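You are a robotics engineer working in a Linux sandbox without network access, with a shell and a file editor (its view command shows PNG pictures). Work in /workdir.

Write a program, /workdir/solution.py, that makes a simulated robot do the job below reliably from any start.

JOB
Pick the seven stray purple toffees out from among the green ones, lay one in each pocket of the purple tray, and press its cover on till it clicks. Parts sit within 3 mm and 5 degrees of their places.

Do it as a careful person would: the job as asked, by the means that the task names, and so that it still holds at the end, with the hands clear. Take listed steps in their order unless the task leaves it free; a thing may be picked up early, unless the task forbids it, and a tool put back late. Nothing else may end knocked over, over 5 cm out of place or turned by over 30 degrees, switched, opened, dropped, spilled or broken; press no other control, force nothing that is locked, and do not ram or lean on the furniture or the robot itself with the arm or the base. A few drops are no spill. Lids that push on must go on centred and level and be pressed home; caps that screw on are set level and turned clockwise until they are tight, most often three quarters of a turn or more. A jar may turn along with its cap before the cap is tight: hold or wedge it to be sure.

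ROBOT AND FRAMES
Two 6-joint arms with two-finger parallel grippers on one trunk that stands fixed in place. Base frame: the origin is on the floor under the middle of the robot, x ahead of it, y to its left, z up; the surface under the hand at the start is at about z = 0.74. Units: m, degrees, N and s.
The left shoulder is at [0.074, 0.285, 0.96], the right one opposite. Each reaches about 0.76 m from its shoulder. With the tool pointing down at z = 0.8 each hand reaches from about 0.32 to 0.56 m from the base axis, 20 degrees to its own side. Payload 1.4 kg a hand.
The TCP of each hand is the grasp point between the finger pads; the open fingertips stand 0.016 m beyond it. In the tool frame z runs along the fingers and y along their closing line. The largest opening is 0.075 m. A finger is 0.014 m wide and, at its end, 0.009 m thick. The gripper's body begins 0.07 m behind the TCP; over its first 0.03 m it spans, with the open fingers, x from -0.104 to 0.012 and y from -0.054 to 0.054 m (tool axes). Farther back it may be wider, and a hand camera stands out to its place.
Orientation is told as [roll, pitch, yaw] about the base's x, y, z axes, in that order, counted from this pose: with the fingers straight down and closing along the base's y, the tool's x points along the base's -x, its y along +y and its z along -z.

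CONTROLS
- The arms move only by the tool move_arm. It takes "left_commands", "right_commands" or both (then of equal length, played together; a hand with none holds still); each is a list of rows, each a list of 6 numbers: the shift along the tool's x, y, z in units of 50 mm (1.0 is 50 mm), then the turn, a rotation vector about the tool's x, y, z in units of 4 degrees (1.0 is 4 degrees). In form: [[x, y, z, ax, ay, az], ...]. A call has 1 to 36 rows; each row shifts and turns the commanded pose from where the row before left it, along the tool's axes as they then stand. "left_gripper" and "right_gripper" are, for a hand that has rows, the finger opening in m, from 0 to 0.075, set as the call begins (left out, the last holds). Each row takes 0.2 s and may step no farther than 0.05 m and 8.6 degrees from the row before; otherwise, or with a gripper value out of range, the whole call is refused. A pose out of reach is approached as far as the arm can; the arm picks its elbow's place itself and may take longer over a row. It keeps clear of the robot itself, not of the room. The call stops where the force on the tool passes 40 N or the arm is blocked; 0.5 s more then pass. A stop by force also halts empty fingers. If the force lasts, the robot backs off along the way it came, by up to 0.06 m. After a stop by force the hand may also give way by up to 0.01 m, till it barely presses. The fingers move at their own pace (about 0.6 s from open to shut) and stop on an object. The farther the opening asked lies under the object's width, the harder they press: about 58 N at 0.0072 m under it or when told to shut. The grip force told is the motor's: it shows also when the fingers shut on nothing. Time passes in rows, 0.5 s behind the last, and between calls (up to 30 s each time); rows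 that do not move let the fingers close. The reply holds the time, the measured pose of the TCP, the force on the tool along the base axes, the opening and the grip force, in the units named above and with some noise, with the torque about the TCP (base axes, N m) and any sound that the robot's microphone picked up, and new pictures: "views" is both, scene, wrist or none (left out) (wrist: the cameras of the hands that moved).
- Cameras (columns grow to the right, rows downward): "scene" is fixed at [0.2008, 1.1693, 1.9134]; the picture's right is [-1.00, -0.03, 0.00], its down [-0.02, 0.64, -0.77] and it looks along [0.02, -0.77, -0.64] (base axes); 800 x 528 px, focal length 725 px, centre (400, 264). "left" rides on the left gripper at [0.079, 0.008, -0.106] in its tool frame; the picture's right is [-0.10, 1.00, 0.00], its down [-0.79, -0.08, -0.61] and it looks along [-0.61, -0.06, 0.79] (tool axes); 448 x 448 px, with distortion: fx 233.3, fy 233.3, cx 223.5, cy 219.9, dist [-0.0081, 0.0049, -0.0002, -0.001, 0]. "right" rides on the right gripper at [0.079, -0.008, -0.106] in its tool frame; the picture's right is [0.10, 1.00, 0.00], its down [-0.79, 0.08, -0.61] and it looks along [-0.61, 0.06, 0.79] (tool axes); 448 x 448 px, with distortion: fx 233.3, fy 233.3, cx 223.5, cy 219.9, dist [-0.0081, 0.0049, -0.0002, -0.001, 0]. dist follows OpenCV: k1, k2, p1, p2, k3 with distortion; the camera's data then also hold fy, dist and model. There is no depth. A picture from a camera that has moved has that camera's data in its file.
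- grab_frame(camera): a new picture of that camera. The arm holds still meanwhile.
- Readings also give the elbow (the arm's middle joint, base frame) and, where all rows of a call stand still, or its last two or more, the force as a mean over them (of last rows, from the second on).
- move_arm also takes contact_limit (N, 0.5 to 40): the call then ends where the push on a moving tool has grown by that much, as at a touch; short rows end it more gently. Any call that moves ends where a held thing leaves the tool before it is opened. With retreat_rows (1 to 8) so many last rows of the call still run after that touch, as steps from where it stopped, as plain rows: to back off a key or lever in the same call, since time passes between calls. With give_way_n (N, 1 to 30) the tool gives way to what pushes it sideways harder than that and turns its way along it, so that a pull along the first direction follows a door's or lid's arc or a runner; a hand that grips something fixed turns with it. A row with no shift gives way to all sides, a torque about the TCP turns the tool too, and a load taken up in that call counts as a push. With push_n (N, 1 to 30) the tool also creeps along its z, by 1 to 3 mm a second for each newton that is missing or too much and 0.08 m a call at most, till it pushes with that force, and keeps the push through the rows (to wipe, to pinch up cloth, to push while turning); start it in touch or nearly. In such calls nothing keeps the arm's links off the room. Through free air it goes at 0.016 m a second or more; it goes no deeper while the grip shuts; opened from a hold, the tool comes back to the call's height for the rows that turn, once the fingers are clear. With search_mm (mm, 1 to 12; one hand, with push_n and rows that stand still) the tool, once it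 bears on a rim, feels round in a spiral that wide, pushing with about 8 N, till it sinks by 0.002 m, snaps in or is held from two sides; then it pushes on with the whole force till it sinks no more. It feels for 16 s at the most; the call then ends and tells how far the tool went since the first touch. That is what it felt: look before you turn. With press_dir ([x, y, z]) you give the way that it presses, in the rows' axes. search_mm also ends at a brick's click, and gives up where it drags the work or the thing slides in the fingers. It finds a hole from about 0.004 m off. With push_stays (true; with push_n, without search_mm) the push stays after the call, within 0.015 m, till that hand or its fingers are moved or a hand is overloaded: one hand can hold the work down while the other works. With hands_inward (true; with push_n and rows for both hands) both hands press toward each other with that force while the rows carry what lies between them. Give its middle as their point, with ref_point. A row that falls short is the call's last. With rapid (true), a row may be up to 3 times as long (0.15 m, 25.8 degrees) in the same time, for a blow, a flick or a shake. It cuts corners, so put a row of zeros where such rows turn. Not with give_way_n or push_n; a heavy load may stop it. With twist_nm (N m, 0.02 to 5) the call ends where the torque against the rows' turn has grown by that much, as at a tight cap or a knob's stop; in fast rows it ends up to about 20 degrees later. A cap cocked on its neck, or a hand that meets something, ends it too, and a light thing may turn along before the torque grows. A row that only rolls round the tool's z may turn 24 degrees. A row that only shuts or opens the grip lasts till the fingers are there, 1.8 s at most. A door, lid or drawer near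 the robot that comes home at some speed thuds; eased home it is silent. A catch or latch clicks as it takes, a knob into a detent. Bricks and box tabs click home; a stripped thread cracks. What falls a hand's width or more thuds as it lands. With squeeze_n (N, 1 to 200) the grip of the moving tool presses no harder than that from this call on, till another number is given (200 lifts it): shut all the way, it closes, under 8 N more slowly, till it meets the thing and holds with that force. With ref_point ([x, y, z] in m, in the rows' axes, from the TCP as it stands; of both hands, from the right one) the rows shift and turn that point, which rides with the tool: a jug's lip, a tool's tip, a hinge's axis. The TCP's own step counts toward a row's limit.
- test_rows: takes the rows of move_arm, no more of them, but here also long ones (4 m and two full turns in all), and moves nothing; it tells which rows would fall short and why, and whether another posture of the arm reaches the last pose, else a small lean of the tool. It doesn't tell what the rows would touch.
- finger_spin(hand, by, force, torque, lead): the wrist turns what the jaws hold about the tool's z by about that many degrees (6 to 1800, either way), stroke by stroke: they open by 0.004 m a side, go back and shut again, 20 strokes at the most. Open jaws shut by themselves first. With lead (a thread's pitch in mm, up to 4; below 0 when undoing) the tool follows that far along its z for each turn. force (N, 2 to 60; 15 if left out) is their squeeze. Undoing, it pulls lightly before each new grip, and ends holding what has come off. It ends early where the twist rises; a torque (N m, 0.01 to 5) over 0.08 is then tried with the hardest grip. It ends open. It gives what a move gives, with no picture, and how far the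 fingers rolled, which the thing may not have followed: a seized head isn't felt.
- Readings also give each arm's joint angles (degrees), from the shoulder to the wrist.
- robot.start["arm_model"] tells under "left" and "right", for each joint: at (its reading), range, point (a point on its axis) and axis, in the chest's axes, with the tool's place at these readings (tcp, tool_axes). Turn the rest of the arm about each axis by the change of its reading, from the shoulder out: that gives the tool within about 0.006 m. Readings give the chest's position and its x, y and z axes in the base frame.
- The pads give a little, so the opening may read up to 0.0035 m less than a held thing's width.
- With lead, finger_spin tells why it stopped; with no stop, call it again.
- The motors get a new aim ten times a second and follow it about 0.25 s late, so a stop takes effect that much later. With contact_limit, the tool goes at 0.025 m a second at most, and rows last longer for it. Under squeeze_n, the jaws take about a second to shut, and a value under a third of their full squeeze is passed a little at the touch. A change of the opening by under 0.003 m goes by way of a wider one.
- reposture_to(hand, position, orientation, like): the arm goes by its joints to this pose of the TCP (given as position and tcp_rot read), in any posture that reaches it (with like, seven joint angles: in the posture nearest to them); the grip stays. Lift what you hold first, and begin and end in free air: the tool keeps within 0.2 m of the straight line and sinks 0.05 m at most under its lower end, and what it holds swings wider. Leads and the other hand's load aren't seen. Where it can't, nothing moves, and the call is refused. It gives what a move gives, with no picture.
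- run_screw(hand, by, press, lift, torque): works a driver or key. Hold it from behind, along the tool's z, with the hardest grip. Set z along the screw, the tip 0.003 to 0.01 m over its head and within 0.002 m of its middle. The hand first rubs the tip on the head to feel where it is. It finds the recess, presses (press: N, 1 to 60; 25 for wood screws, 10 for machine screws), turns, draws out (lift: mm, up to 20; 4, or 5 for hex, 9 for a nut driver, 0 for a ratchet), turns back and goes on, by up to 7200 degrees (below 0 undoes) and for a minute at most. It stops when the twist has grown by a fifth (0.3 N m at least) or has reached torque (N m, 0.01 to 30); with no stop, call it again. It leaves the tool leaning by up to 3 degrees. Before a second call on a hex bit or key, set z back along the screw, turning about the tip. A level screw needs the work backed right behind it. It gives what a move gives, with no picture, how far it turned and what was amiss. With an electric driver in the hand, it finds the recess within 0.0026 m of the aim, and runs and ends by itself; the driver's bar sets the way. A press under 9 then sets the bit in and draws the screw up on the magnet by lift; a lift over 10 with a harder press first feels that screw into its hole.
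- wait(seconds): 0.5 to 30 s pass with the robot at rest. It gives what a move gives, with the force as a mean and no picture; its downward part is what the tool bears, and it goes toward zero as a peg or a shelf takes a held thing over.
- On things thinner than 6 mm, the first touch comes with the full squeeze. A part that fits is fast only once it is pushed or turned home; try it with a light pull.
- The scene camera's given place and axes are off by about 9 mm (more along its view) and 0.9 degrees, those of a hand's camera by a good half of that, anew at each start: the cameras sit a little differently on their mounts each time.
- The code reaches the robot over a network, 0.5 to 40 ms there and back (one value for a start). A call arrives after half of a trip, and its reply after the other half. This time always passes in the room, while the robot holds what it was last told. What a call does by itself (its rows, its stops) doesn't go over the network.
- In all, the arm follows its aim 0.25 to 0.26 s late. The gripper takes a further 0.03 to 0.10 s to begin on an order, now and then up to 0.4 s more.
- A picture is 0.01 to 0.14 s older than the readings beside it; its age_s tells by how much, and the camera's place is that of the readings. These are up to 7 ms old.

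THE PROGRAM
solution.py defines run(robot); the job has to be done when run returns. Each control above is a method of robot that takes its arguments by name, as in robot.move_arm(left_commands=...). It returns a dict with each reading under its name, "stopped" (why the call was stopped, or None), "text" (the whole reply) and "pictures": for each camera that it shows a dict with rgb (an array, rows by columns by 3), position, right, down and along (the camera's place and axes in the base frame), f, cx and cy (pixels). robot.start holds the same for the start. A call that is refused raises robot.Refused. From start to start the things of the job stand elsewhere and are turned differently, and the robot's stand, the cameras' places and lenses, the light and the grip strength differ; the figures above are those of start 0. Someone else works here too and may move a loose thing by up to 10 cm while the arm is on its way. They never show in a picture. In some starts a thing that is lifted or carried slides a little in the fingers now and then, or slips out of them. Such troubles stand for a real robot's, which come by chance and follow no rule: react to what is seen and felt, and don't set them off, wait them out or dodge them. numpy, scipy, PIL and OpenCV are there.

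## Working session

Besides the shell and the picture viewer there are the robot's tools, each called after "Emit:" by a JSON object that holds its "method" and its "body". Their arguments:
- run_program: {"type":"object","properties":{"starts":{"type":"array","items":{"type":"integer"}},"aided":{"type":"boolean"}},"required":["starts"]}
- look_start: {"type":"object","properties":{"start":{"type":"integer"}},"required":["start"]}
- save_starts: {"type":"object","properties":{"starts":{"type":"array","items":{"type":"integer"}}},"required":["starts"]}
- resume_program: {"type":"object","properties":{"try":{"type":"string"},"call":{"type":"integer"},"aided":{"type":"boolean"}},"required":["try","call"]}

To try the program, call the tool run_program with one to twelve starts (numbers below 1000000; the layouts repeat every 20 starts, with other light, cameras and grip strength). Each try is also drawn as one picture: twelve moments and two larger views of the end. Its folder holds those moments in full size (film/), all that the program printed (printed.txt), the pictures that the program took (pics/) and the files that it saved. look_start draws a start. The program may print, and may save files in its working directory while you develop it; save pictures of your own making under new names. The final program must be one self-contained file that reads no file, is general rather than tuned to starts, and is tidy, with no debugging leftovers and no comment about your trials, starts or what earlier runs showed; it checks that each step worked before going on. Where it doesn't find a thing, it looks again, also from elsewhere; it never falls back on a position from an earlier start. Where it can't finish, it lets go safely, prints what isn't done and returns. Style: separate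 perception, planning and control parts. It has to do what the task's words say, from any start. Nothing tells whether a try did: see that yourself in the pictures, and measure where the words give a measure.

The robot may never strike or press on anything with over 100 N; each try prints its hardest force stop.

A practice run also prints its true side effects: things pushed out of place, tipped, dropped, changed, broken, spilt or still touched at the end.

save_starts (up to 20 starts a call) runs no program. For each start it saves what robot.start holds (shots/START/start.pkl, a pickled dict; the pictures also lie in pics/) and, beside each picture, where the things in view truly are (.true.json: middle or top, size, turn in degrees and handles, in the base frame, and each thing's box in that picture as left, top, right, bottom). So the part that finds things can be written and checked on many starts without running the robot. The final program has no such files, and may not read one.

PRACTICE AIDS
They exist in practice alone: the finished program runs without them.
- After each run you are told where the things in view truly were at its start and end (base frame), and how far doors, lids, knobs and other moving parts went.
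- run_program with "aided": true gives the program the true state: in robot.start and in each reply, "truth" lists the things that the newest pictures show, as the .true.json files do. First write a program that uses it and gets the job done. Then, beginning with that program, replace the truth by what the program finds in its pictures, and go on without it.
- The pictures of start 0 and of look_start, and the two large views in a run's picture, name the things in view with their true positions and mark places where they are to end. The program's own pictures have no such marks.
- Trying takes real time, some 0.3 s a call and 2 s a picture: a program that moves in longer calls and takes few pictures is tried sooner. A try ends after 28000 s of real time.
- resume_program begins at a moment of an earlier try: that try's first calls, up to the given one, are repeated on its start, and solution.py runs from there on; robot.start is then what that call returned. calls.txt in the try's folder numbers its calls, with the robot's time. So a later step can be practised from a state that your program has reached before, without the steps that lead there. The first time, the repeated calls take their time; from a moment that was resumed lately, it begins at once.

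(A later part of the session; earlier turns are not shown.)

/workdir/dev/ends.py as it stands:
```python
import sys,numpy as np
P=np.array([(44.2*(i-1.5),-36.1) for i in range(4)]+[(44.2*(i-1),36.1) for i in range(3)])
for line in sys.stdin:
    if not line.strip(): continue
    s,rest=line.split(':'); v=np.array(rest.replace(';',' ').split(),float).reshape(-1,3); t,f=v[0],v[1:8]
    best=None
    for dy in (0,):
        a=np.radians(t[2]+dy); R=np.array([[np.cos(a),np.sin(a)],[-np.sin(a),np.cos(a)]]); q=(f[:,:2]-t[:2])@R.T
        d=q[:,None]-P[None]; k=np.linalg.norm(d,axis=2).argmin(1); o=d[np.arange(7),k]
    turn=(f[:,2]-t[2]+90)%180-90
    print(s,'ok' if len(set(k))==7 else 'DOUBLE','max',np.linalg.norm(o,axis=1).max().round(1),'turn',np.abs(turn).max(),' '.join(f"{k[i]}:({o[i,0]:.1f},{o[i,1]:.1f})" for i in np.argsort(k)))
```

Emit:
{"method": "run_program", "body": {"starts": [4183,70265,318426,92549,651032,27714,845598,1379,500007,733311,12350,999013]}}

```text
start 4183: the program ran to its end; ended at 656 s after 511 calls; force stops 0; side effects: none; picture: runs/053_start4183/film.png
truly, at the start (base frame, m): tasting tray middle [0.241, -0.348, 0.747], turned -88.0 degrees; purple toffee middle [0.252, 0.051, 0.752], turned 175.0 degrees; purple toffee middle [0.255, -0.096, 0.752], turned 171.0 degrees; purple toffee middle [0.344, 0.096, 0.752], turned -8.0 degrees; purple toffee middle [0.334, -0.004, 0.752], turned 137.0 degrees; purple toffee middle [0.346, -0.141, 0.752], turned -80.0 degrees; purple toffee middle [0.413, 0.055, 0.752], turned 12.0 degrees; purple toffee middle [0.435, -0.057, 0.752], turned -174.0 degrees; tray cover middle [0.511, -0.36, 0.765], turned 128.0 degrees; green toffee middle [0.273, -0.049, 0.752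], turned -103.0 degrees; green toffee middle [0.256, 0.0, 0.752], turned 80.0 degrees; green toffee middle [0.356, -0.052, 0.752], turned 96.0 degrees; low sweet bin middle [0.344, -0.024, 0.765], turned -87.0 degrees; green toffee middle [0.346, -0.088, 0.752], turned -84.0 degrees; green toffee middle [0.327, 0.048, 0.752], turned -93.0 degrees; green toffee middle [0.267, -0.159, 0.752], turned 102.0 degrees
truly, at the end (base frame, m): tasting tray middle [0.269, -0.347, 0.747], turned -88.0 degrees; purple toffee middle [0.308, -0.389, 0.754], turned 92.0 degrees; purple toffee middle [0.231, -0.283, 0.754], turned 91.0 degrees; purple toffee middle [0.237, -0.415, 0.754], turned 89.0 degrees; purple toffee middle [0.305, -0.346, 0.754], turned 92.0 degrees; purple toffee middle [0.234, -0.371, 0.754], turned 92.0 degrees; purple toffee middle [0.304, -0.302, 0.754], turned -90.0 degrees; purple toffee middle [0.234, -0.326, 0.754], turned 91.0 degrees; tray cover middle [0.269, -0.347, 0.771], turned 92.0 degrees; stand post middle [0.293, 0.275, 0.795], turned -90.0 degrees; green toffee middle [0.267, -0.159, 0.752], turned 102.0 degrees; stand base middle [0.318, 0.465, 0.753], turned -90.0 degrees; stand shelf middle [0.193, 0.465, 0.749], turned -90.0 degrees; lollipop sign middle [0.385, 0.24, 0.807], turned -90.0 degrees; green toffee middle [0.433, -0.155, 0.752], turned -91.0 degrees; parts holder middle [0.338, 0.24, 0.75], turned -90.0 degrees
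Done.

start 70265: the program ran to its end; ended at 612 s after 471 calls; force stops 0; side effects: none; picture: runs/053_start70265/film.png
truly, at the start (base frame, m): tasting tray middle [0.242, -0.296, 0.747], turned -79.0 degrees; purple toffee middle [0.231, 0.143, 0.752], turned 176.0 degrees; purple toffee middle [0.235, -0.004, 0.752], turned 172.0 degrees; purple toffee middle [0.322, 0.189, 0.752], turned -7.0 degrees; purple toffee middle [0.313, 0.09, 0.752], turned 138.0 degrees; purple toffee middle [0.326, -0.048, 0.752], turned -79.0 degrees; purple toffee middle [0.392, 0.149, 0.752], turned 13.0 degrees; purple toffee middle [0.415, 0.037, 0.752], turned -173.0 degrees; tray cover middle [0.538, -0.272, 0.765], turned -20.0 degrees; green toffee middle [0.252, 0.044, 0.752], turned -102.0 degrees; green toffee middle [0.326, 0.005, 0.752], turned -83.0 degrees; green toffee middle [0.335, 0.042, 0.752], turned 97.0 degrees; green toffee middle [0.235, 0.093, 0.752], turned 81.0 degrees; low sweet bin middle [0.324, 0.069, 0.765], turned -86.0 degrees; green toffee middle [0.247, -0.066, 0.752], turned 103.0 degrees; green toffee middle [0.306, 0.141, 0.752], turned -92.0 degrees
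truly, at the end (base frame, m): tasting tray middle [0.268, -0.29, 0.747], turned -79.0 degrees; purple toffee middle [0.305, -0.282, 0.754], turned 101.0 degrees; purple toffee middle [0.245, -0.36, 0.754], turned 100.0 degrees; purple toffee middle [0.228, -0.275, 0.754], turned -79.0 degrees; purple toffee middle [0.295, -0.241, 0.754], turned 101.0 degrees; purple toffee middle [0.236, -0.319, 0.754], turned -79.0 degrees; purple toffee middle [0.22, -0.231, 0.754], turned -79.0 degrees; purple toffee middle [0.311, -0.326, 0.754], turned 101.0 degrees; tray cover middle [0.268, -0.29, 0.771], turned 101.0 degrees; stand post middle [0.293, 0.375, 0.795], turned -90.0 degrees; lollipop sign middle [0.385, 0.34, 0.807], turned -90.0 degrees; stand post middle [0.293, 0.305, 0.795], turned -90.0 degrees; parts holder middle [0.338, 0.34, 0.75], turned -90.0 degrees; green toffee middle [0.247, -0.066, 0.752], turned 103.0 degrees; green toffee middle [0.413, -0.06, 0.752], turned -90.0 degrees; stand base middle [0.318, 0.565, 0.753], turned -90.0 degrees
Done.

start 318426: the program ran to its end; ended at 853 s after 666 calls; force stops 0; side effects: none; picture: runs/053_start318426/film.png
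truly, at the start (base frame, m): tasting tray middle [0.239, -0.283, 0.747], turned -95.0 degrees; purple toffee middle [0.318, 0.151, 0.752], turned 163.0 degrees; purple toffee middle [0.289, 0.007, 0.752], turned 159.0 degrees; purple toffee middle [0.417, 0.176, 0.752], turned -20.0 degrees; purple toffee middle [0.386, 0.08, 0.752], turned 125.0 degrees; purple toffee middle [0.368, -0.057, 0.752], turned -92.0 degrees; purple toffee middle [0.476, 0.12, 0.752], turned 0.0 degrees; purple toffee middle [0.473, 0.006, 0.752], turned 174.0 degrees; tray cover middle [0.464, -0.334, 0.765], turned 172.0 degrees; stand post middle [0.293, 0.375, 0.795], turned -90.0 degrees; lollipop sign middle [0.385, 0.34, 0.807], turned -90.0 degrees; stand post middle [0.293, 0.305, 0.795], turned -90.0 degrees; parts holder middle [0.338, 0.34, 0.75], turned -90.0 degrees; stand base middle [0.318, 0.565, 0.753], turned -90.0 degrees; green toffee middle [0.342, 0.203, 0.752], turned -98.0 degrees; stand shelf middle [0.193, 0.565, 0.749], turned -90.0 degrees
truly, at the end (base frame, m): tasting tray middle [0.267, -0.285, 0.747], turned -95.0 degrees; purple toffee middle [0.229, -0.306, 0.754], turned 85.0 degrees; purple toffee middle [0.299, -0.33, 0.754], turned 85.0 degrees; purple toffee middle [0.225, -0.347, 0.754], turned -93.0 degrees; purple toffee middle [0.301, -0.29, 0.754], turned 85.0 degrees; purple toffee middle [0.237, -0.214, 0.754], turned -95.0 degrees; purple toffee middle [0.233, -0.261, 0.754], turned -95.0 degrees; purple toffee middle [0.307, -0.243, 0.754], turned 85.0 degrees; tray cover middle [0.267, -0.285, 0.771], turned 85.0 degrees; stand post middle [0.293, 0.375, 0.795], turned -90.0 degrees; lollipop sign middle [0.385, 0.34, 0.807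], turned -90.0 degrees; stand post middle [0.293, 0.305, 0.795], turned -90.0 degrees; parts holder middle [0.338, 0.34, 0.75], turned -90.0 degrees; green toffee middle [0.287, -0.056, 0.752], turned 90.0 degrees; green toffee middle [0.45, -0.088, 0.752], turned -103.0 degrees; stand base middle [0.318, 0.565, 0.753], turned -90.0 degrees
Done.

start 92549: the program ran to its end; ended at 1374 s after 1018 calls; force stops 0; side effects: none; picture: runs/053_start92549/film.png
truly, at the start (base frame, m): tasting tray middle [0.238, -0.232, 0.747], turned -94.0 degrees; purple toffee middle [0.287, 0.138, 0.752], turned 172.0 degrees; purple toffee middle [0.283, -0.009, 0.752], turned 168.0 degrees; purple toffee middle [0.381, 0.178, 0.752], turned -11.0 degrees; purple toffee middle [0.366, 0.079, 0.752], turned 134.0 degrees; purple toffee middle [0.371, -0.059, 0.752], turned -83.0 degrees; purple toffee middle [0.448, 0.133, 0.752], turned 9.0 degrees; purple toffee middle [0.465, 0.02, 0.752], turned -177.0 degrees; tray cover middle [0.504, -0.283, 0.765], turned -58.0 degrees; green toffee middle [0.302, 0.037, 0.752], turned -106.0 degrees; green toffee middle [0.288, 0.087, 0.752], turned 77.0 degrees; green toffee middle [0.291, -0.072, 0.752], turned 99.0 degrees; green toffee middle [0.374, -0.006, 0.752], turned -87.0 degrees; green toffee middle [0.385, 0.03, 0.752], turned 93.0 degrees; low sweet bin middle [0.375, 0.058, 0.765], turned -90.0 degrees; green toffee middle [0.362, 0.131, 0.752], turned -96.0 degrees
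truly, at the end (base frame, m): tasting tray middle [0.265, -0.233, 0.747], turned -93.0 degrees; purple toffee middle [0.231, -0.165, 0.754], turned 87.0 degrees; purple toffee middle [0.296, -0.28, 0.754], turned 87.0 degrees; purple toffee middle [0.227, -0.252, 0.754], turned 85.0 degrees; purple toffee middle [0.301, -0.236, 0.754], turned 87.0 degrees; purple toffee middle [0.305, -0.192, 0.754], turned -94.0 degrees; purple toffee middle [0.223, -0.297, 0.754], turned 87.0 degrees; purple toffee middle [0.23, -0.21, 0.754], turned -93.0 degrees; tray cover middle [0.265, -0.233, 0.771], turned -93.0 degrees; green toffee middle [0.291, -0.072, 0.752], turned 99.0 degrees; parts holder middle [0.338, 0.34, 0.75], turned -90.0 degrees; green toffee middle [0.457, -0.077, 0.752], turned -94.0 degrees; green toffee middle [0.38, -0.002, 0.752], turned -89.0 degrees; green toffee middle [0.462, -0.037, 0.752], turned 98.0 degrees; green toffee middle [0.303, 0.038, 0.752], turned -109.0 degrees; green toffee middle [0.386, 0.03, 0.752], turned 92.0 degrees
Trying again: the fingers met something
Trying again: the fingers met something
Trying again: the fingers met something
Trying again: the fingers met something
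Done.

start 651032: the program ran to its end; ended at 662 s after 501 calls; force stops 0; side effects: none; picture: runs/053_start651032/film.png
truly, at the start (base frame, m): tasting tray middle [0.283, -0.283, 0.747], turned -97.0 degrees; purple toffee middle [0.233, 0.146, 0.752], turned 170.0 degrees; purple toffee middle [0.224, 0.0, 0.752], turned 166.0 degrees; purple toffee middle [0.328, 0.184, 0.752], turned -13.0 degrees; purple toffee middle [0.31, 0.085, 0.752], turned 132.0 degrees; purple toffee middle [0.31, -0.053, 0.752], turned -85.0 degrees; purple toffee middle [0.394, 0.137, 0.752], turned 7.0 degrees; purple toffee middle [0.407, 0.023, 0.752], turned -179.0 degrees; tray cover middle [0.576, -0.266, 0.765], turned 177.0 degrees; green toffee middle [0.245, 0.045, 0.752], turned -108.0 degrees; green toffee middle [0.315, 0.0, 0.752], turned -89.0 degrees; green toffee middle [0.328, 0.035, 0.752], turned 91.0 degrees; low sweet bin middle [0.319, 0.064, 0.765], turned -92.0 degrees; green toffee middle [0.233, 0.095, 0.752], turned 75.0 degrees; green toffee middle [0.23, -0.064, 0.752], turned 97.0 degrees; green toffee middle [0.308, 0.137, 0.752], turned -98.0 degrees
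truly, at the end (base frame, m): tasting tray middle [0.283, -0.283, 0.747], turned -97.0 degrees; purple toffee middle [0.251, -0.257, 0.754], turned -97.0 degrees; purple toffee middle [0.246, -0.3, 0.754], turned 85.0 degrees; purple toffee middle [0.319, -0.287, 0.754], turned 83.0 degrees; purple toffee middle [0.314, -0.332, 0.754], turned 84.0 degrees; purple toffee middle [0.239, -0.344, 0.754], turned -99.0 degrees; purple toffee middle [0.324, -0.242, 0.754], turned -97.0 degrees; purple toffee middle [0.257, -0.212, 0.754], turned 82.0 degrees; tray cover middle [0.283, -0.283, 0.771], turned -98.0 degrees; green toffee middle [0.396, -0.074, 0.752], turned -96.0 degrees; green toffee middle [0.23, -0.064, 0.752], turned 97.0 degrees; green toffee middle [0.402, -0.034, 0.752], turned 96.0 degrees; green toffee middle [0.25, 0.201, 0.752], turned -91.0 degrees; green toffee middle [0.315, 0.0, 0.752], turned -89.0 degrees; green toffee middle [0.406, 0.189, 0.752], turned 89.0 degrees; green toffee middle [0.308, 0.137, 0.752], turned -98.0 degrees
Trying again: the cover has moved
Done.

start 27714: the program ran to its end; ended at 512 s after 406 calls; force stops 0; side effects: none; picture: runs/053_start27714/film.png
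truly, at the start (base frame, m): tasting tray middle [0.267, -0.292, 0.747], turned -79.0 degrees; purple toffee middle [0.242, 0.098, 0.752], turned 171.0 degrees; purple toffee middle [0.235, -0.049, 0.752], turned 167.0 degrees; purple toffee middle [0.336, 0.137, 0.752], turned -12.0 degrees; purple toffee middle [0.32, 0.038, 0.752], turned 133.0 degrees; purple toffee middle [0.323, -0.1, 0.752], turned -84.0 degrees; purple toffee middle [0.402, 0.091, 0.752], turned 8.0 degrees; purple toffee middle [0.417, -0.022, 0.752], turned -178.0 degrees; tray cover middle [0.518, -0.297, 0.765], turned 40.0 degrees; green toffee middle [0.256, -0.004, 0.752], turned -107.0 degrees; green toffee middle [0.339, -0.011, 0.752], turned 92.0 degrees; green toffee middle [0.242, 0.047, 0.752], turned 76.0 degrees; low sweet bin middle [0.329, 0.017, 0.765], turned -91.0 degrees; green toffee middle [0.326, -0.047, 0.752], turned -88.0 degrees; green toffee middle [0.316, 0.09, 0.752], turned -97.0 degrees; green toffee middle [0.398, 0.038, 0.752], turned -78.0 degrees
truly, at the end (base frame, m): tasting tray middle [0.281, -0.289, 0.747], turned -79.0 degrees; purple toffee middle [0.308, -0.239, 0.754], turned 99.0 degrees; purple toffee middle [0.249, -0.317, 0.754], turned 100.0 degrees; purple toffee middle [0.325, -0.327, 0.754], turned -81.0 degrees; purple toffee middle [0.258, -0.361, 0.754], turned 102.0 degrees; purple toffee middle [0.24, -0.274, 0.754], turned -79.0 degrees; purple toffee middle [0.316, -0.282, 0.754], turned -80.0 degrees; purple toffee middle [0.232, -0.23, 0.754], turned 100.0 degrees; tray cover middle [0.281, -0.289, 0.771], turned 100.0 degrees; stand post middle [0.293, 0.255, 0.795], turned -90.0 degrees; green toffee middle [0.243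, -0.112, 0.752], turned 98.0 degrees; green toffee middle [0.409, -0.119, 0.752], turned -95.0 degrees; parts holder middle [0.338, 0.29, 0.75], turned -90.0 degrees; green toffee middle [0.414, -0.079, 0.752], turned 97.0 degrees; green toffee middle [0.326, -0.047, 0.752], turned -88.0 degrees; green toffee middle [0.339, -0.011, 0.752], turned 93.0 degrees
Done.

start 845598: the program ran to its end; ended at 784 s after 625 calls; force stops 0; side effects: none; picture: runs/053_start845598/film.png
truly, at the start (base frame, m): tasting tray middle [0.261, -0.305, 0.747], turned -97.0 degrees; purple toffee middle [0.284, 0.156, 0.752], turned 169.0 degrees; purple toffee middle [0.272, 0.009, 0.752], turned 165.0 degrees; purple toffee middle [0.379, 0.191, 0.752], turned -14.0 degrees; purple toffee middle [0.36, 0.093, 0.752], turned 131.0 degrees; purple toffee middle [0.357, -0.045, 0.752], turned -86.0 degrees; purple toffee middle [0.444, 0.143, 0.752], turned 6.0 degrees; purple toffee middle [0.455, 0.03, 0.752], turned -180.0 degrees; tray cover middle [0.505, -0.257, 0.765], turned -12.0 degrees; stand post middle [0.293, 0.375, 0.795], turned -90.0 degrees; lollipop sign middle [0.385, 0.34, 0.807], turned -90.0 degrees; stand post middle [0.293, 0.305, 0.795], turned -90.0 degrees; parts holder middle [0.338, 0.34, 0.75], turned -90.0 degrees; stand base middle [0.318, 0.565, 0.753], turned -90.0 degrees; green toffee middle [0.301, 0.21, 0.752], turned -92.0 degrees; stand shelf middle [0.193, 0.565, 0.749], turned -90.0 degrees
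truly, at the end (base frame, m): tasting tray middle [0.274, -0.306, 0.747], turned -96.0 degrees; purple toffee middle [0.309, -0.308, 0.754], turned 84.0 degrees; purple toffee middle [0.246, -0.236, 0.754], turned 84.0 degrees; purple toffee middle [0.231, -0.368, 0.754], turned 82.0 degrees; purple toffee middle [0.305, -0.353, 0.754], turned 83.0 degrees; purple toffee middle [0.235, -0.325, 0.754], turned 84.0 degrees; purple toffee middle [0.24, -0.281, 0.754], turned -97.0 degrees; purple toffee middle [0.314, -0.266, 0.754], turned 84.0 degrees; tray cover middle [0.274, -0.306, 0.771], turned 84.0 degrees; lollipop sign middle [0.385, 0.34, 0.807], turned -90.0 degrees; stand post middle [0.293, 0.305, 0.795], turned -90.0 degrees; parts holder middle [0.338, 0.34, 0.75], turned -90.0 degrees; green toffee middle [0.276, -0.054, 0.752], turned 96.0 degrees; green toffee middle [0.301, 0.21, 0.752], turned -92.0 degrees; green toffee middle [0.441, -0.067, 0.752], turned -97.0 degrees; green toffee middle [0.448, -0.027, 0.752], turned 95.0 degrees
Done.

start 1379: the program ran to its end; ended at 683 s after 528 calls; force stops 0; side effects: none; picture: runs/053_start1379/film.png
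truly, at the start (base frame, m): tasting tray middle [0.256, -0.275, 0.747], turned -104.0 degrees; purple toffee middle [0.313, 0.119, 0.752], turned 174.0 degrees; purple toffee middle [0.312, -0.028, 0.752], turned 170.0 degrees; purple toffee middle [0.406, 0.162, 0.752], turned -9.0 degrees; purple toffee middle [0.394, 0.062, 0.752], turned 136.0 degrees; purple toffee middle [0.402, -0.075, 0.752], turned -81.0 degrees; purple toffee middle [0.474, 0.119, 0.752], turned 11.0 degrees; purple toffee middle [0.493, 0.006, 0.752], turned -175.0 degrees; tray cover middle [0.5, -0.277, 0.765], turned 157.0 degrees; stand post middle [0.293, 0.375, 0.795], turned -90.0 degrees; lollipop sign middle [0.385, 0.34, 0.807], turned -90.0 degrees; stand post middle [0.293, 0.305, 0.795], turned -90.0 degrees; parts holder middle [0.338, 0.34, 0.75], turned -90.0 degrees; green toffee middle [0.322, -0.091, 0.752], turned 101.0 degrees; stand base middle [0.318, 0.565, 0.753], turned -90.0 degrees; stand shelf middle [0.193, 0.565, 0.749], turned -90.0 degrees
truly, at the end (base frame, m): tasting tray middle [0.281, -0.282, 0.747], turned -104.0 degrees; purple toffee middle [0.306, -0.335, 0.754], turned 76.0 degrees; purple toffee middle [0.262, -0.209, 0.754], turned 77.0 degrees; purple toffee middle [0.251, -0.252, 0.754], turned 76.0 degrees; purple toffee middle [0.317, -0.291, 0.754], turned 76.0 degrees; purple toffee middle [0.24, -0.295, 0.754], turned -104.0 degrees; purple toffee middle [0.231, -0.339, 0.754], turned -104.0 degrees; purple toffee middle [0.328, -0.248, 0.754], turned 78.0 degrees; tray cover middle [0.281, -0.282, 0.771], turned -104.0 degrees; green toffee middle [0.323, -0.091, 0.752], turned 101.0 degrees; green toffee middle [0.49, -0.09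, 0.752], turned -92.0 degrees; green toffee middle [0.404, -0.022, 0.752], turned -85.0 degrees; green toffee middle [0.493, -0.05, 0.752], turned 100.0 degrees; green toffee middle [0.332, 0.019, 0.752], turned -104.0 degrees; green toffee middle [0.327, 0.175, 0.752], turned -87.0 degrees; green toffee middle [0.415, 0.014, 0.752], turned 95.0 degrees
Done.

start 500007: the program ran to its end; ended at 444 s after 351 calls; force stops 0; side effects: none; picture: runs/053_start500007/film.png
truly, at the start (base frame, m): tasting tray middle [0.336, -0.53, 0.747], turned -64.0 degrees; purple toffee middle [0.24, -0.134, 0.752], turned 172.0 degrees; purple toffee middle [0.235, -0.281, 0.752], turned 168.0 degrees; purple toffee middle [0.334, -0.094, 0.752], turned -11.0 degrees; purple toffee middle [0.319, -0.193, 0.752], turned 134.0 degrees; purple toffee middle [0.323, -0.331, 0.752], turned -83.0 degrees; purple toffee middle [0.401, -0.139, 0.752], turned 9.0 degrees; purple toffee middle [0.417, -0.252, 0.752], turned -177.0 degrees; tray cover middle [0.602, -0.401, 0.765], turned -100.0 degrees; stand post middle [0.343, 0.055, 0.795], turned -90.0 degrees; green toffee middle [0.255, -0.079, 0.752], turned -89.0 degrees; stand post middle [0.343, 0.125, 0.795], turned -90.0 degrees; green toffee middle [0.315, -0.141, 0.752], turned -96.0 degrees; lollipop sign middle [0.435, 0.09, 0.807], turned -90.0 degrees; green toffee middle [0.411, -0.086, 0.752], turned 91.0 degrees; green toffee middle [0.241, -0.185, 0.752], turned 77.0 degrees
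truly, at the end (base frame, m): tasting tray middle [0.336, -0.53, 0.747], turned -64.0 degrees; purple toffee middle [0.295, -0.525, 0.754], turned 116.0 degrees; purple toffee middle [0.275, -0.485, 0.754], turned 116.0 degrees; purple toffee middle [0.347, -0.474, 0.754], turned -63.0 degrees; purple toffee middle [0.333, -0.604, 0.754], turned 119.0 degrees; purple toffee middle [0.312, -0.564, 0.754], turned -63.0 degrees; purple toffee middle [0.388, -0.553, 0.754], turned 116.0 degrees; purple toffee middle [0.369, -0.515, 0.754], turned 116.0 degrees; tray cover middle [0.336, -0.53, 0.771], turned -64.0 degrees; stand shelf middle [0.243, 0.315, 0.749], turned -90.0 degrees; stand base middle [0.368, 0.315, 0.753], turned -90.0 degrees; green toffee middle [0.408, -0.349, 0.752], turned -94.0 degrees; green toffee middle [0.242, -0.344, 0.752], turned 99.0 degrees; green toffee middle [0.414, -0.309, 0.752], turned 98.0 degrees; green toffee middle [0.326, -0.278, 0.752], turned -87.0 degrees; stand post middle [0.343, 0.125, 0.795], turned -90.0 degrees
Done.

start 733311: the program ran to its end; ended at 619 s after 496 calls; force stops 0; side effects: none; picture: runs/053_start733311/film.png
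truly, at the start (base frame, m): tasting tray middle [0.276, -0.496, 0.747], turned -90.0 degrees; purple toffee middle [0.356, -0.102, 0.752], turned 162.0 degrees; purple toffee middle [0.325, -0.246, 0.752], turned 158.0 degrees; purple toffee middle [0.455, -0.079, 0.752], turned -21.0 degrees; purple toffee middle [0.423, -0.174, 0.752], turned 124.0 degrees; purple toffee middle [0.403, -0.31, 0.752], turned -93.0 degrees; purple toffee middle [0.514, -0.135, 0.752], turned -1.0 degrees; purple toffee middle [0.51, -0.249, 0.752], turned 173.0 degrees; tray cover middle [0.498, -0.56, 0.765], turned 108.0 degrees; stand post middle [0.343, 0.055, 0.795], turned -90.0 degrees; stand post middle [0.343, 0.125, 0.795], turned -90.0 degrees; green toffee middle [0.38, -0.05, 0.752], turned -99.0 degrees; lollipop sign middle [0.435, 0.09, 0.807], turned -90.0 degrees; green toffee middle [0.322, -0.309, 0.752], turned 89.0 degrees; parts holder middle [0.388, 0.09, 0.75], turned -90.0 degrees; green toffee middle [0.348, -0.152, 0.752], turned 67.0 degrees
truly, at the end (base frame, m): tasting tray middle [0.276, -0.496, 0.747], turned -90.0 degrees; purple toffee middle [0.312, -0.453, 0.754], turned 90.0 degrees; purple toffee middle [0.241, -0.43, 0.754], turned 89.0 degrees; purple toffee middle [0.314, -0.542, 0.754], turned -90.0 degrees; purple toffee middle [0.311, -0.497, 0.754], turned 90.0 degrees; purple toffee middle [0.241, -0.562, 0.754], turned -88.0 degrees; purple toffee middle [0.24, -0.518, 0.754], turned 90.0 degrees; purple toffee middle [0.241, -0.475, 0.754], turned 90.0 degrees; tray cover middle [0.276, -0.496, 0.771], turned 90.0 degrees; green toffee middle [0.322, -0.309, 0.752], turned 89.0 degrees; stand shelf middle [0.243, 0.315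, 0.749], turned -90.0 degrees; stand base middle [0.368, 0.315, 0.753], turned -90.0 degrees; green toffee middle [0.485, -0.343, 0.752], turned -104.0 degrees; green toffee middle [0.416, -0.259, 0.752], turned -97.0 degrees; green toffee middle [0.497, -0.304, 0.752], turned 88.0 degrees; stand post middle [0.343, 0.125, 0.795], turned -90.0 degrees
Done.

start 12350: the program ran to its end; ended at 727 s after 574 calls; force stops 0; side effects: none; picture: runs/053_start12350/film.png
truly, at the start (base frame, m): tasting tray middle [0.23, -0.278, 0.747], turned -94.0 degrees; purple toffee middle [0.248, 0.109, 0.752], turned 178.0 degrees; purple toffee middle [0.259, -0.037, 0.752], turned 174.0 degrees; purple toffee middle [0.338, 0.159, 0.752], turned -5.0 degrees; purple toffee middle [0.333, 0.059, 0.752], turned 140.0 degrees; purple toffee middle [0.351, -0.078, 0.752], turned -77.0 degrees; purple toffee middle [0.409, 0.121, 0.752], turned 15.0 degrees; purple toffee middle [0.437, 0.01, 0.752], turned -171.0 degrees; tray cover middle [0.527, -0.282, 0.765], turned 6.0 degrees; stand post middle [0.293, 0.375, 0.795], turned -90.0 degrees; lollipop sign middle [0.385, 0.34, 0.807], turned -90.0 degrees; stand post middle [0.293, 0.305, 0.795], turned -90.0 degrees; parts holder middle [0.338, 0.34, 0.75], turned -90.0 degrees; stand base middle [0.318, 0.565, 0.753], turned -90.0 degrees; green toffee middle [0.273, -0.099, 0.752], turned 105.0 degrees; stand shelf middle [0.193, 0.565, 0.749], turned -90.0 degrees
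truly, at the end (base frame, m): tasting tray middle [0.26, -0.28, 0.747], turned -95.0 degrees; purple toffee middle [0.296, -0.283, 0.754], turned 84.0 degrees; purple toffee middle [0.293, -0.327, 0.754], turned 85.0 degrees; purple toffee middle [0.218, -0.343, 0.754], turned 83.0 degrees; purple toffee middle [0.301, -0.239, 0.754], turned 86.0 degrees; purple toffee middle [0.224, -0.254, 0.754], turned -94.0 degrees; purple toffee middle [0.222, -0.3, 0.754], turned 86.0 degrees; purple toffee middle [0.23, -0.211, 0.754], turned -97.0 degrees; tray cover middle [0.26, -0.28, 0.771], turned -95.0 degrees; stand post middle [0.293, 0.375, 0.795], turned -90.0 degrees; lollipop sign middle [0.385, 0.34, 0.807], turned -90.0 degrees; green toffee middle [0.275, -0.099, 0.752], turned 105.0 degrees; stand post middle [0.293, 0.305, 0.795], turned -90.0 degrees; parts holder middle [0.338, 0.34, 0.75], turned -90.0 degrees; green toffee middle [0.44, -0.086, 0.752], turned -88.0 degrees; stand base middle [0.318, 0.565, 0.753], turned -90.0 degrees
Done.

start 999013: the program ran to its end; ended at 484 s after 399 calls; force stops 0; side effects: none; picture: runs/053_start999013/film.png
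truly, at the start (base frame, m): tasting tray middle [0.246, -0.289, 0.747], turned -77.0 degrees; purple toffee middle [0.188, 0.124, 0.752], turned 177.0 degrees; purple toffee middle [0.195, -0.023, 0.752], turned 173.0 degrees; purple toffee middle [0.278, 0.172, 0.752], turned -6.0 degrees; purple toffee middle [0.272, 0.072, 0.752], turned 139.0 degrees; purple toffee middle [0.287, -0.065, 0.752], turned -78.0 degrees; purple toffee middle [0.349, 0.133, 0.752], turned 14.0 degrees; purple toffee middle [0.374, 0.021, 0.752], turned -172.0 degrees; tray cover middle [0.506, -0.282, 0.765], turned -42.0 degrees; green toffee middle [0.295, 0.025, 0.752], turned 98.0 degrees; green toffee middle [0.286, -0.012, 0.752], turned -82.0 degrees; low sweet bin middle [0.282, 0.052, 0.765], turned -85.0 degrees; green toffee middle [0.211, 0.025, 0.752], turned -101.0 degrees; green toffee middle [0.349, 0.079, 0.752], turned -72.0 degrees; green toffee middle [0.193, 0.073, 0.752], turned 82.0 degrees; green toffee middle [0.263, 0.123, 0.752], turned -91.0 degrees
truly, at the end (base frame, m): tasting tray middle [0.277, -0.283, 0.747], turned -77.0 degrees; purple toffee middle [0.258, -0.356, 0.754], turned 103.0 degrees; purple toffee middle [0.238, -0.271, 0.754], turned 103.0 degrees; purple toffee middle [0.323, -0.319, 0.754], turned -77.0 degrees; purple toffee middle [0.303, -0.23, 0.754], turned 103.0 degrees; purple toffee middle [0.227, -0.225, 0.754], turned -78.0 degrees; purple toffee middle [0.312, -0.273, 0.754], turned -78.0 degrees; purple toffee middle [0.246, -0.313, 0.754], turned 101.0 degrees; tray cover middle [0.277, -0.283, 0.771], turned -77.0 degrees; stand post middle [0.293, 0.375, 0.795], turned -90.0 degrees; lollipop sign middle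 [0.385, 0.34, 0.807], turned -90.0 degrees; stand post middle [0.293, 0.305, 0.795], turned -90.0 degrees; parts holder middle [0.338, 0.34, 0.75], turned -90.0 degrees; green toffee middle [0.241, -0.083, 0.752], turned 104.0 degrees; green toffee middle [0.407, -0.074, 0.752], turned -89.0 degrees; green toffee middle [0.408, -0.033, 0.752], turned 103.0 degrees
Trying again: no empty pocket is within reach
Trying again: no empty pocket is within reach
Done.
```

```bash
cd /workdir; python3 dev/ends.py <<'E'
4183: 269 -347 -88; 308 -389 92; 231 -283 91; 237 -415 89; 305 -346 92; 234 -371 92; 304 -302 -90; 234 -326 91
70265: 268 -290 -79; 305 -282 101; 245 -360 100; 228 -275 -79; 295 -241 101; 236 -319 -79; 220 -231 -79; 311 -326 101
318426: 267 -285 -95; 229 -306 85; 299 -330 85; 225 -347 -93; 301 -290 85; 237 -214 -95; 233 -261 -95; 307 -243 85
92549: 265 -233 -93; 231 -165 87; 296 -280 87; 227 -252 85; 301 -236 87; 305 -192 -94; 223 -297 87; 230 -210 -93
651032: 283 -283 -97; 251 -257 -97; 246 -300 85; 319 -287 83; 314 -332 84; 239 -344 -99; 324 -242 -97; 257 -212 82
27714: 281 -289 -79; 308 -239 99; 249 -317 100; 325 -327 -81; 258 -361 102; 240 -274 -79; 316 -282 -80; 232 -230 100
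845598: 274 -306 -96; 309 -308 84; 246 -236 84; 231 -368 82; 305 -353 83; 235 -325 84; 240 -281 -97; 314 -266 84
1379: 281 -282 -104; 306 -335 76; 262 -209 77; 251 -252 76; 317 -291 76; 240 -295 -104; 231 -339 -104; 328 -248 78
500007: 336 -530 -64; 295 -525 116; 275 -485 116; 347 -474 -63; 333 -604 119; 312 -564 -63; 388 -553 116; 369 -515 116
733311: 276 -496 -90; 312 -453 90; 241 -430 89; 314 -542 -90; 311 -497 90; 241 -562 -88; 240 -518 90; 241 -475 90
12350: 260 -280 -95; 296 -283 84; 293 -327 85; 218 -343 83; 301 -239 86; 224 -254 -94; 222 -300 86; 230 -211 -97
999013: 277 -283 -77; 258 -356 103; 238 -271 103; 323 -319 -77; 303 -230 103; 227 -225 -78; 312 -273 -78; 246 -313 101
E
ls runs/053_start92549; grep -ci "thud" runs/05[23]_start*/calls.txt; head -5 runs/053_start92549/calls.txt
```

```text
4183 ok max 1.9 turn 3.0 0:(1.0,0.4) 1:(-0.1,1.9) 2:(0.7,0.3) 3:(0.5,1.7) 4:(0.4,0.4) 5:(0.3,-0.1) 6:(-0.9,1.4)
70265 ok max 2.0 turn 1.0 0:(-0.8,0.2) 1:(-0.3,-0.3) 2:(0.3,-0.8) 3:(-2.0,0.2) 4:(1.3,-0.2) 5:(-0.8,1.7) 6:(-0.7,-0.8)
318426 ok max 2.7 turn 2.0 0:(-1.8,0.0) 1:(1.2,0.1) 2:(2.1,0.1) 3:(-0.9,-0.3) 4:(-1.1,0.1) 5:(2.0,-1.8) 6:(-2.2,-0.3)
92549 ok max 2.9 turn 2.0 0:(0.2,-1.4) 1:(1.0,-0.1) 2:(-1.1,-0.9) 3:(-0.2,-2.5) 4:(1.2,1.7) 5:(1.1,0.0) 6:(1.1,-2.7)
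651032 ok max 1.9 turn 2.0 0:(-1.0,1.6) 1:(0.2,1.2) 2:(-0.7,1.4) 3:(-0.4,-0.1) 4:(-1.5,-0.4) 5:(-0.4,0.1) 6:(0.7,0.6)
27714 ok max 1.5 turn 2.0 0:(-1.0,-0.7) 1:(-0.4,-1.3) 2:(-0.7,-0.7) 3:(-0.0,-0.2) 4:(0.3,-0.1) 5:(-0.2,-0.4) 6:(1.5,-0.2)
845598 ok max 2.0 turn 2.0 0:(-0.4,0.9) 1:(0.8,-0.3) 2:(0.9,-0.7) 3:(-0.1,-0.2) 4:(0.2,-0.5) 5:(-1.7,-1.1) 6:(-0.7,-0.4)
1379 ok max 1.8 turn 2.0 0:(0.1,0.0) 1:(0.2,-0.3) 2:(0.4,-0.5) 3:(1.1,1.4) 4:(-0.2,1.3) 5:(0.0,1.0) 6:(1.2,1.0)
500007 ok max 2.1 turn 3.0 0:(-0.9,1.0) 1:(-0.4,1.4) 2:(-2.1,-0.4) 3:(-1.1,1.0) 4:(-1.3,-1.7) 5:(1.0,0.1) 6:(-0.7,0.6)
733311 ok max 2.6 turn 2.0 0:(0.3,1.1) 1:(1.1,1.1) 2:(-0.1,0.1) 3:(-0.3,1.1) 4:(1.2,-0.1) 5:(1.0,-1.1) 6:(1.8,1.9)
12350 ok max 2.1 turn 2.0 0:(0.2,0.2) 1:(-0.7,-2.0) 2:(1.1,-0.0) 3:(0.1,-0.2) 4:(-0.2,1.2) 5:(-0.1,0.0) 6:(-0.3,0.9)
999013 ok max 2.0 turn 2.0 0:(-1.5,0.4) 1:(1.6,0.8) 2:(0.2,-0.9) 3:(0.6,1.2) 4:(-1.6,1.2) 5:(-1.9,0.3) 6:(1.2,0.6)
calls.txt
film
film.png
pics
printed.txt
solution.py
runs/052_start160/calls.txt:0
runs/052_start161/calls.txt:0
runs/052_start162/calls.txt:0
runs/052_start164/calls.txt:0
runs/052_start167/calls.txt:0
runs/052_start168/calls.txt:0
runs/052_start170/calls.txt:0
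runs/052_start171/calls.txt:0
runs/052_start173/calls.txt:0
runs/052_start175/calls.txt:0
runs/052_start176/calls.txt:0
runs/052_start177/calls.txt:0
runs/053_start12350/calls.txt:0
runs/053_start1379/calls.txt:0
runs/053_start27714/calls.txt:0
runs/053_start318426/calls.txt:0
runs/053_start4183/calls.txt:0
runs/053_start500007/calls.txt:0
runs/053_start651032/calls.txt:0
runs/053_start70265/calls.txt:0
runs/053_start733311/calls.txt:0
runs/053_start845598/calls.txt:0
runs/053_start92549/calls.txt:0
runs/053_start999013/calls.txt:0
1 3.6 s move_arm
2 4.3 s move_arm
3 5.7 s move_arm
4 6.5 s move_arm
5 7.2 s move_arm
```

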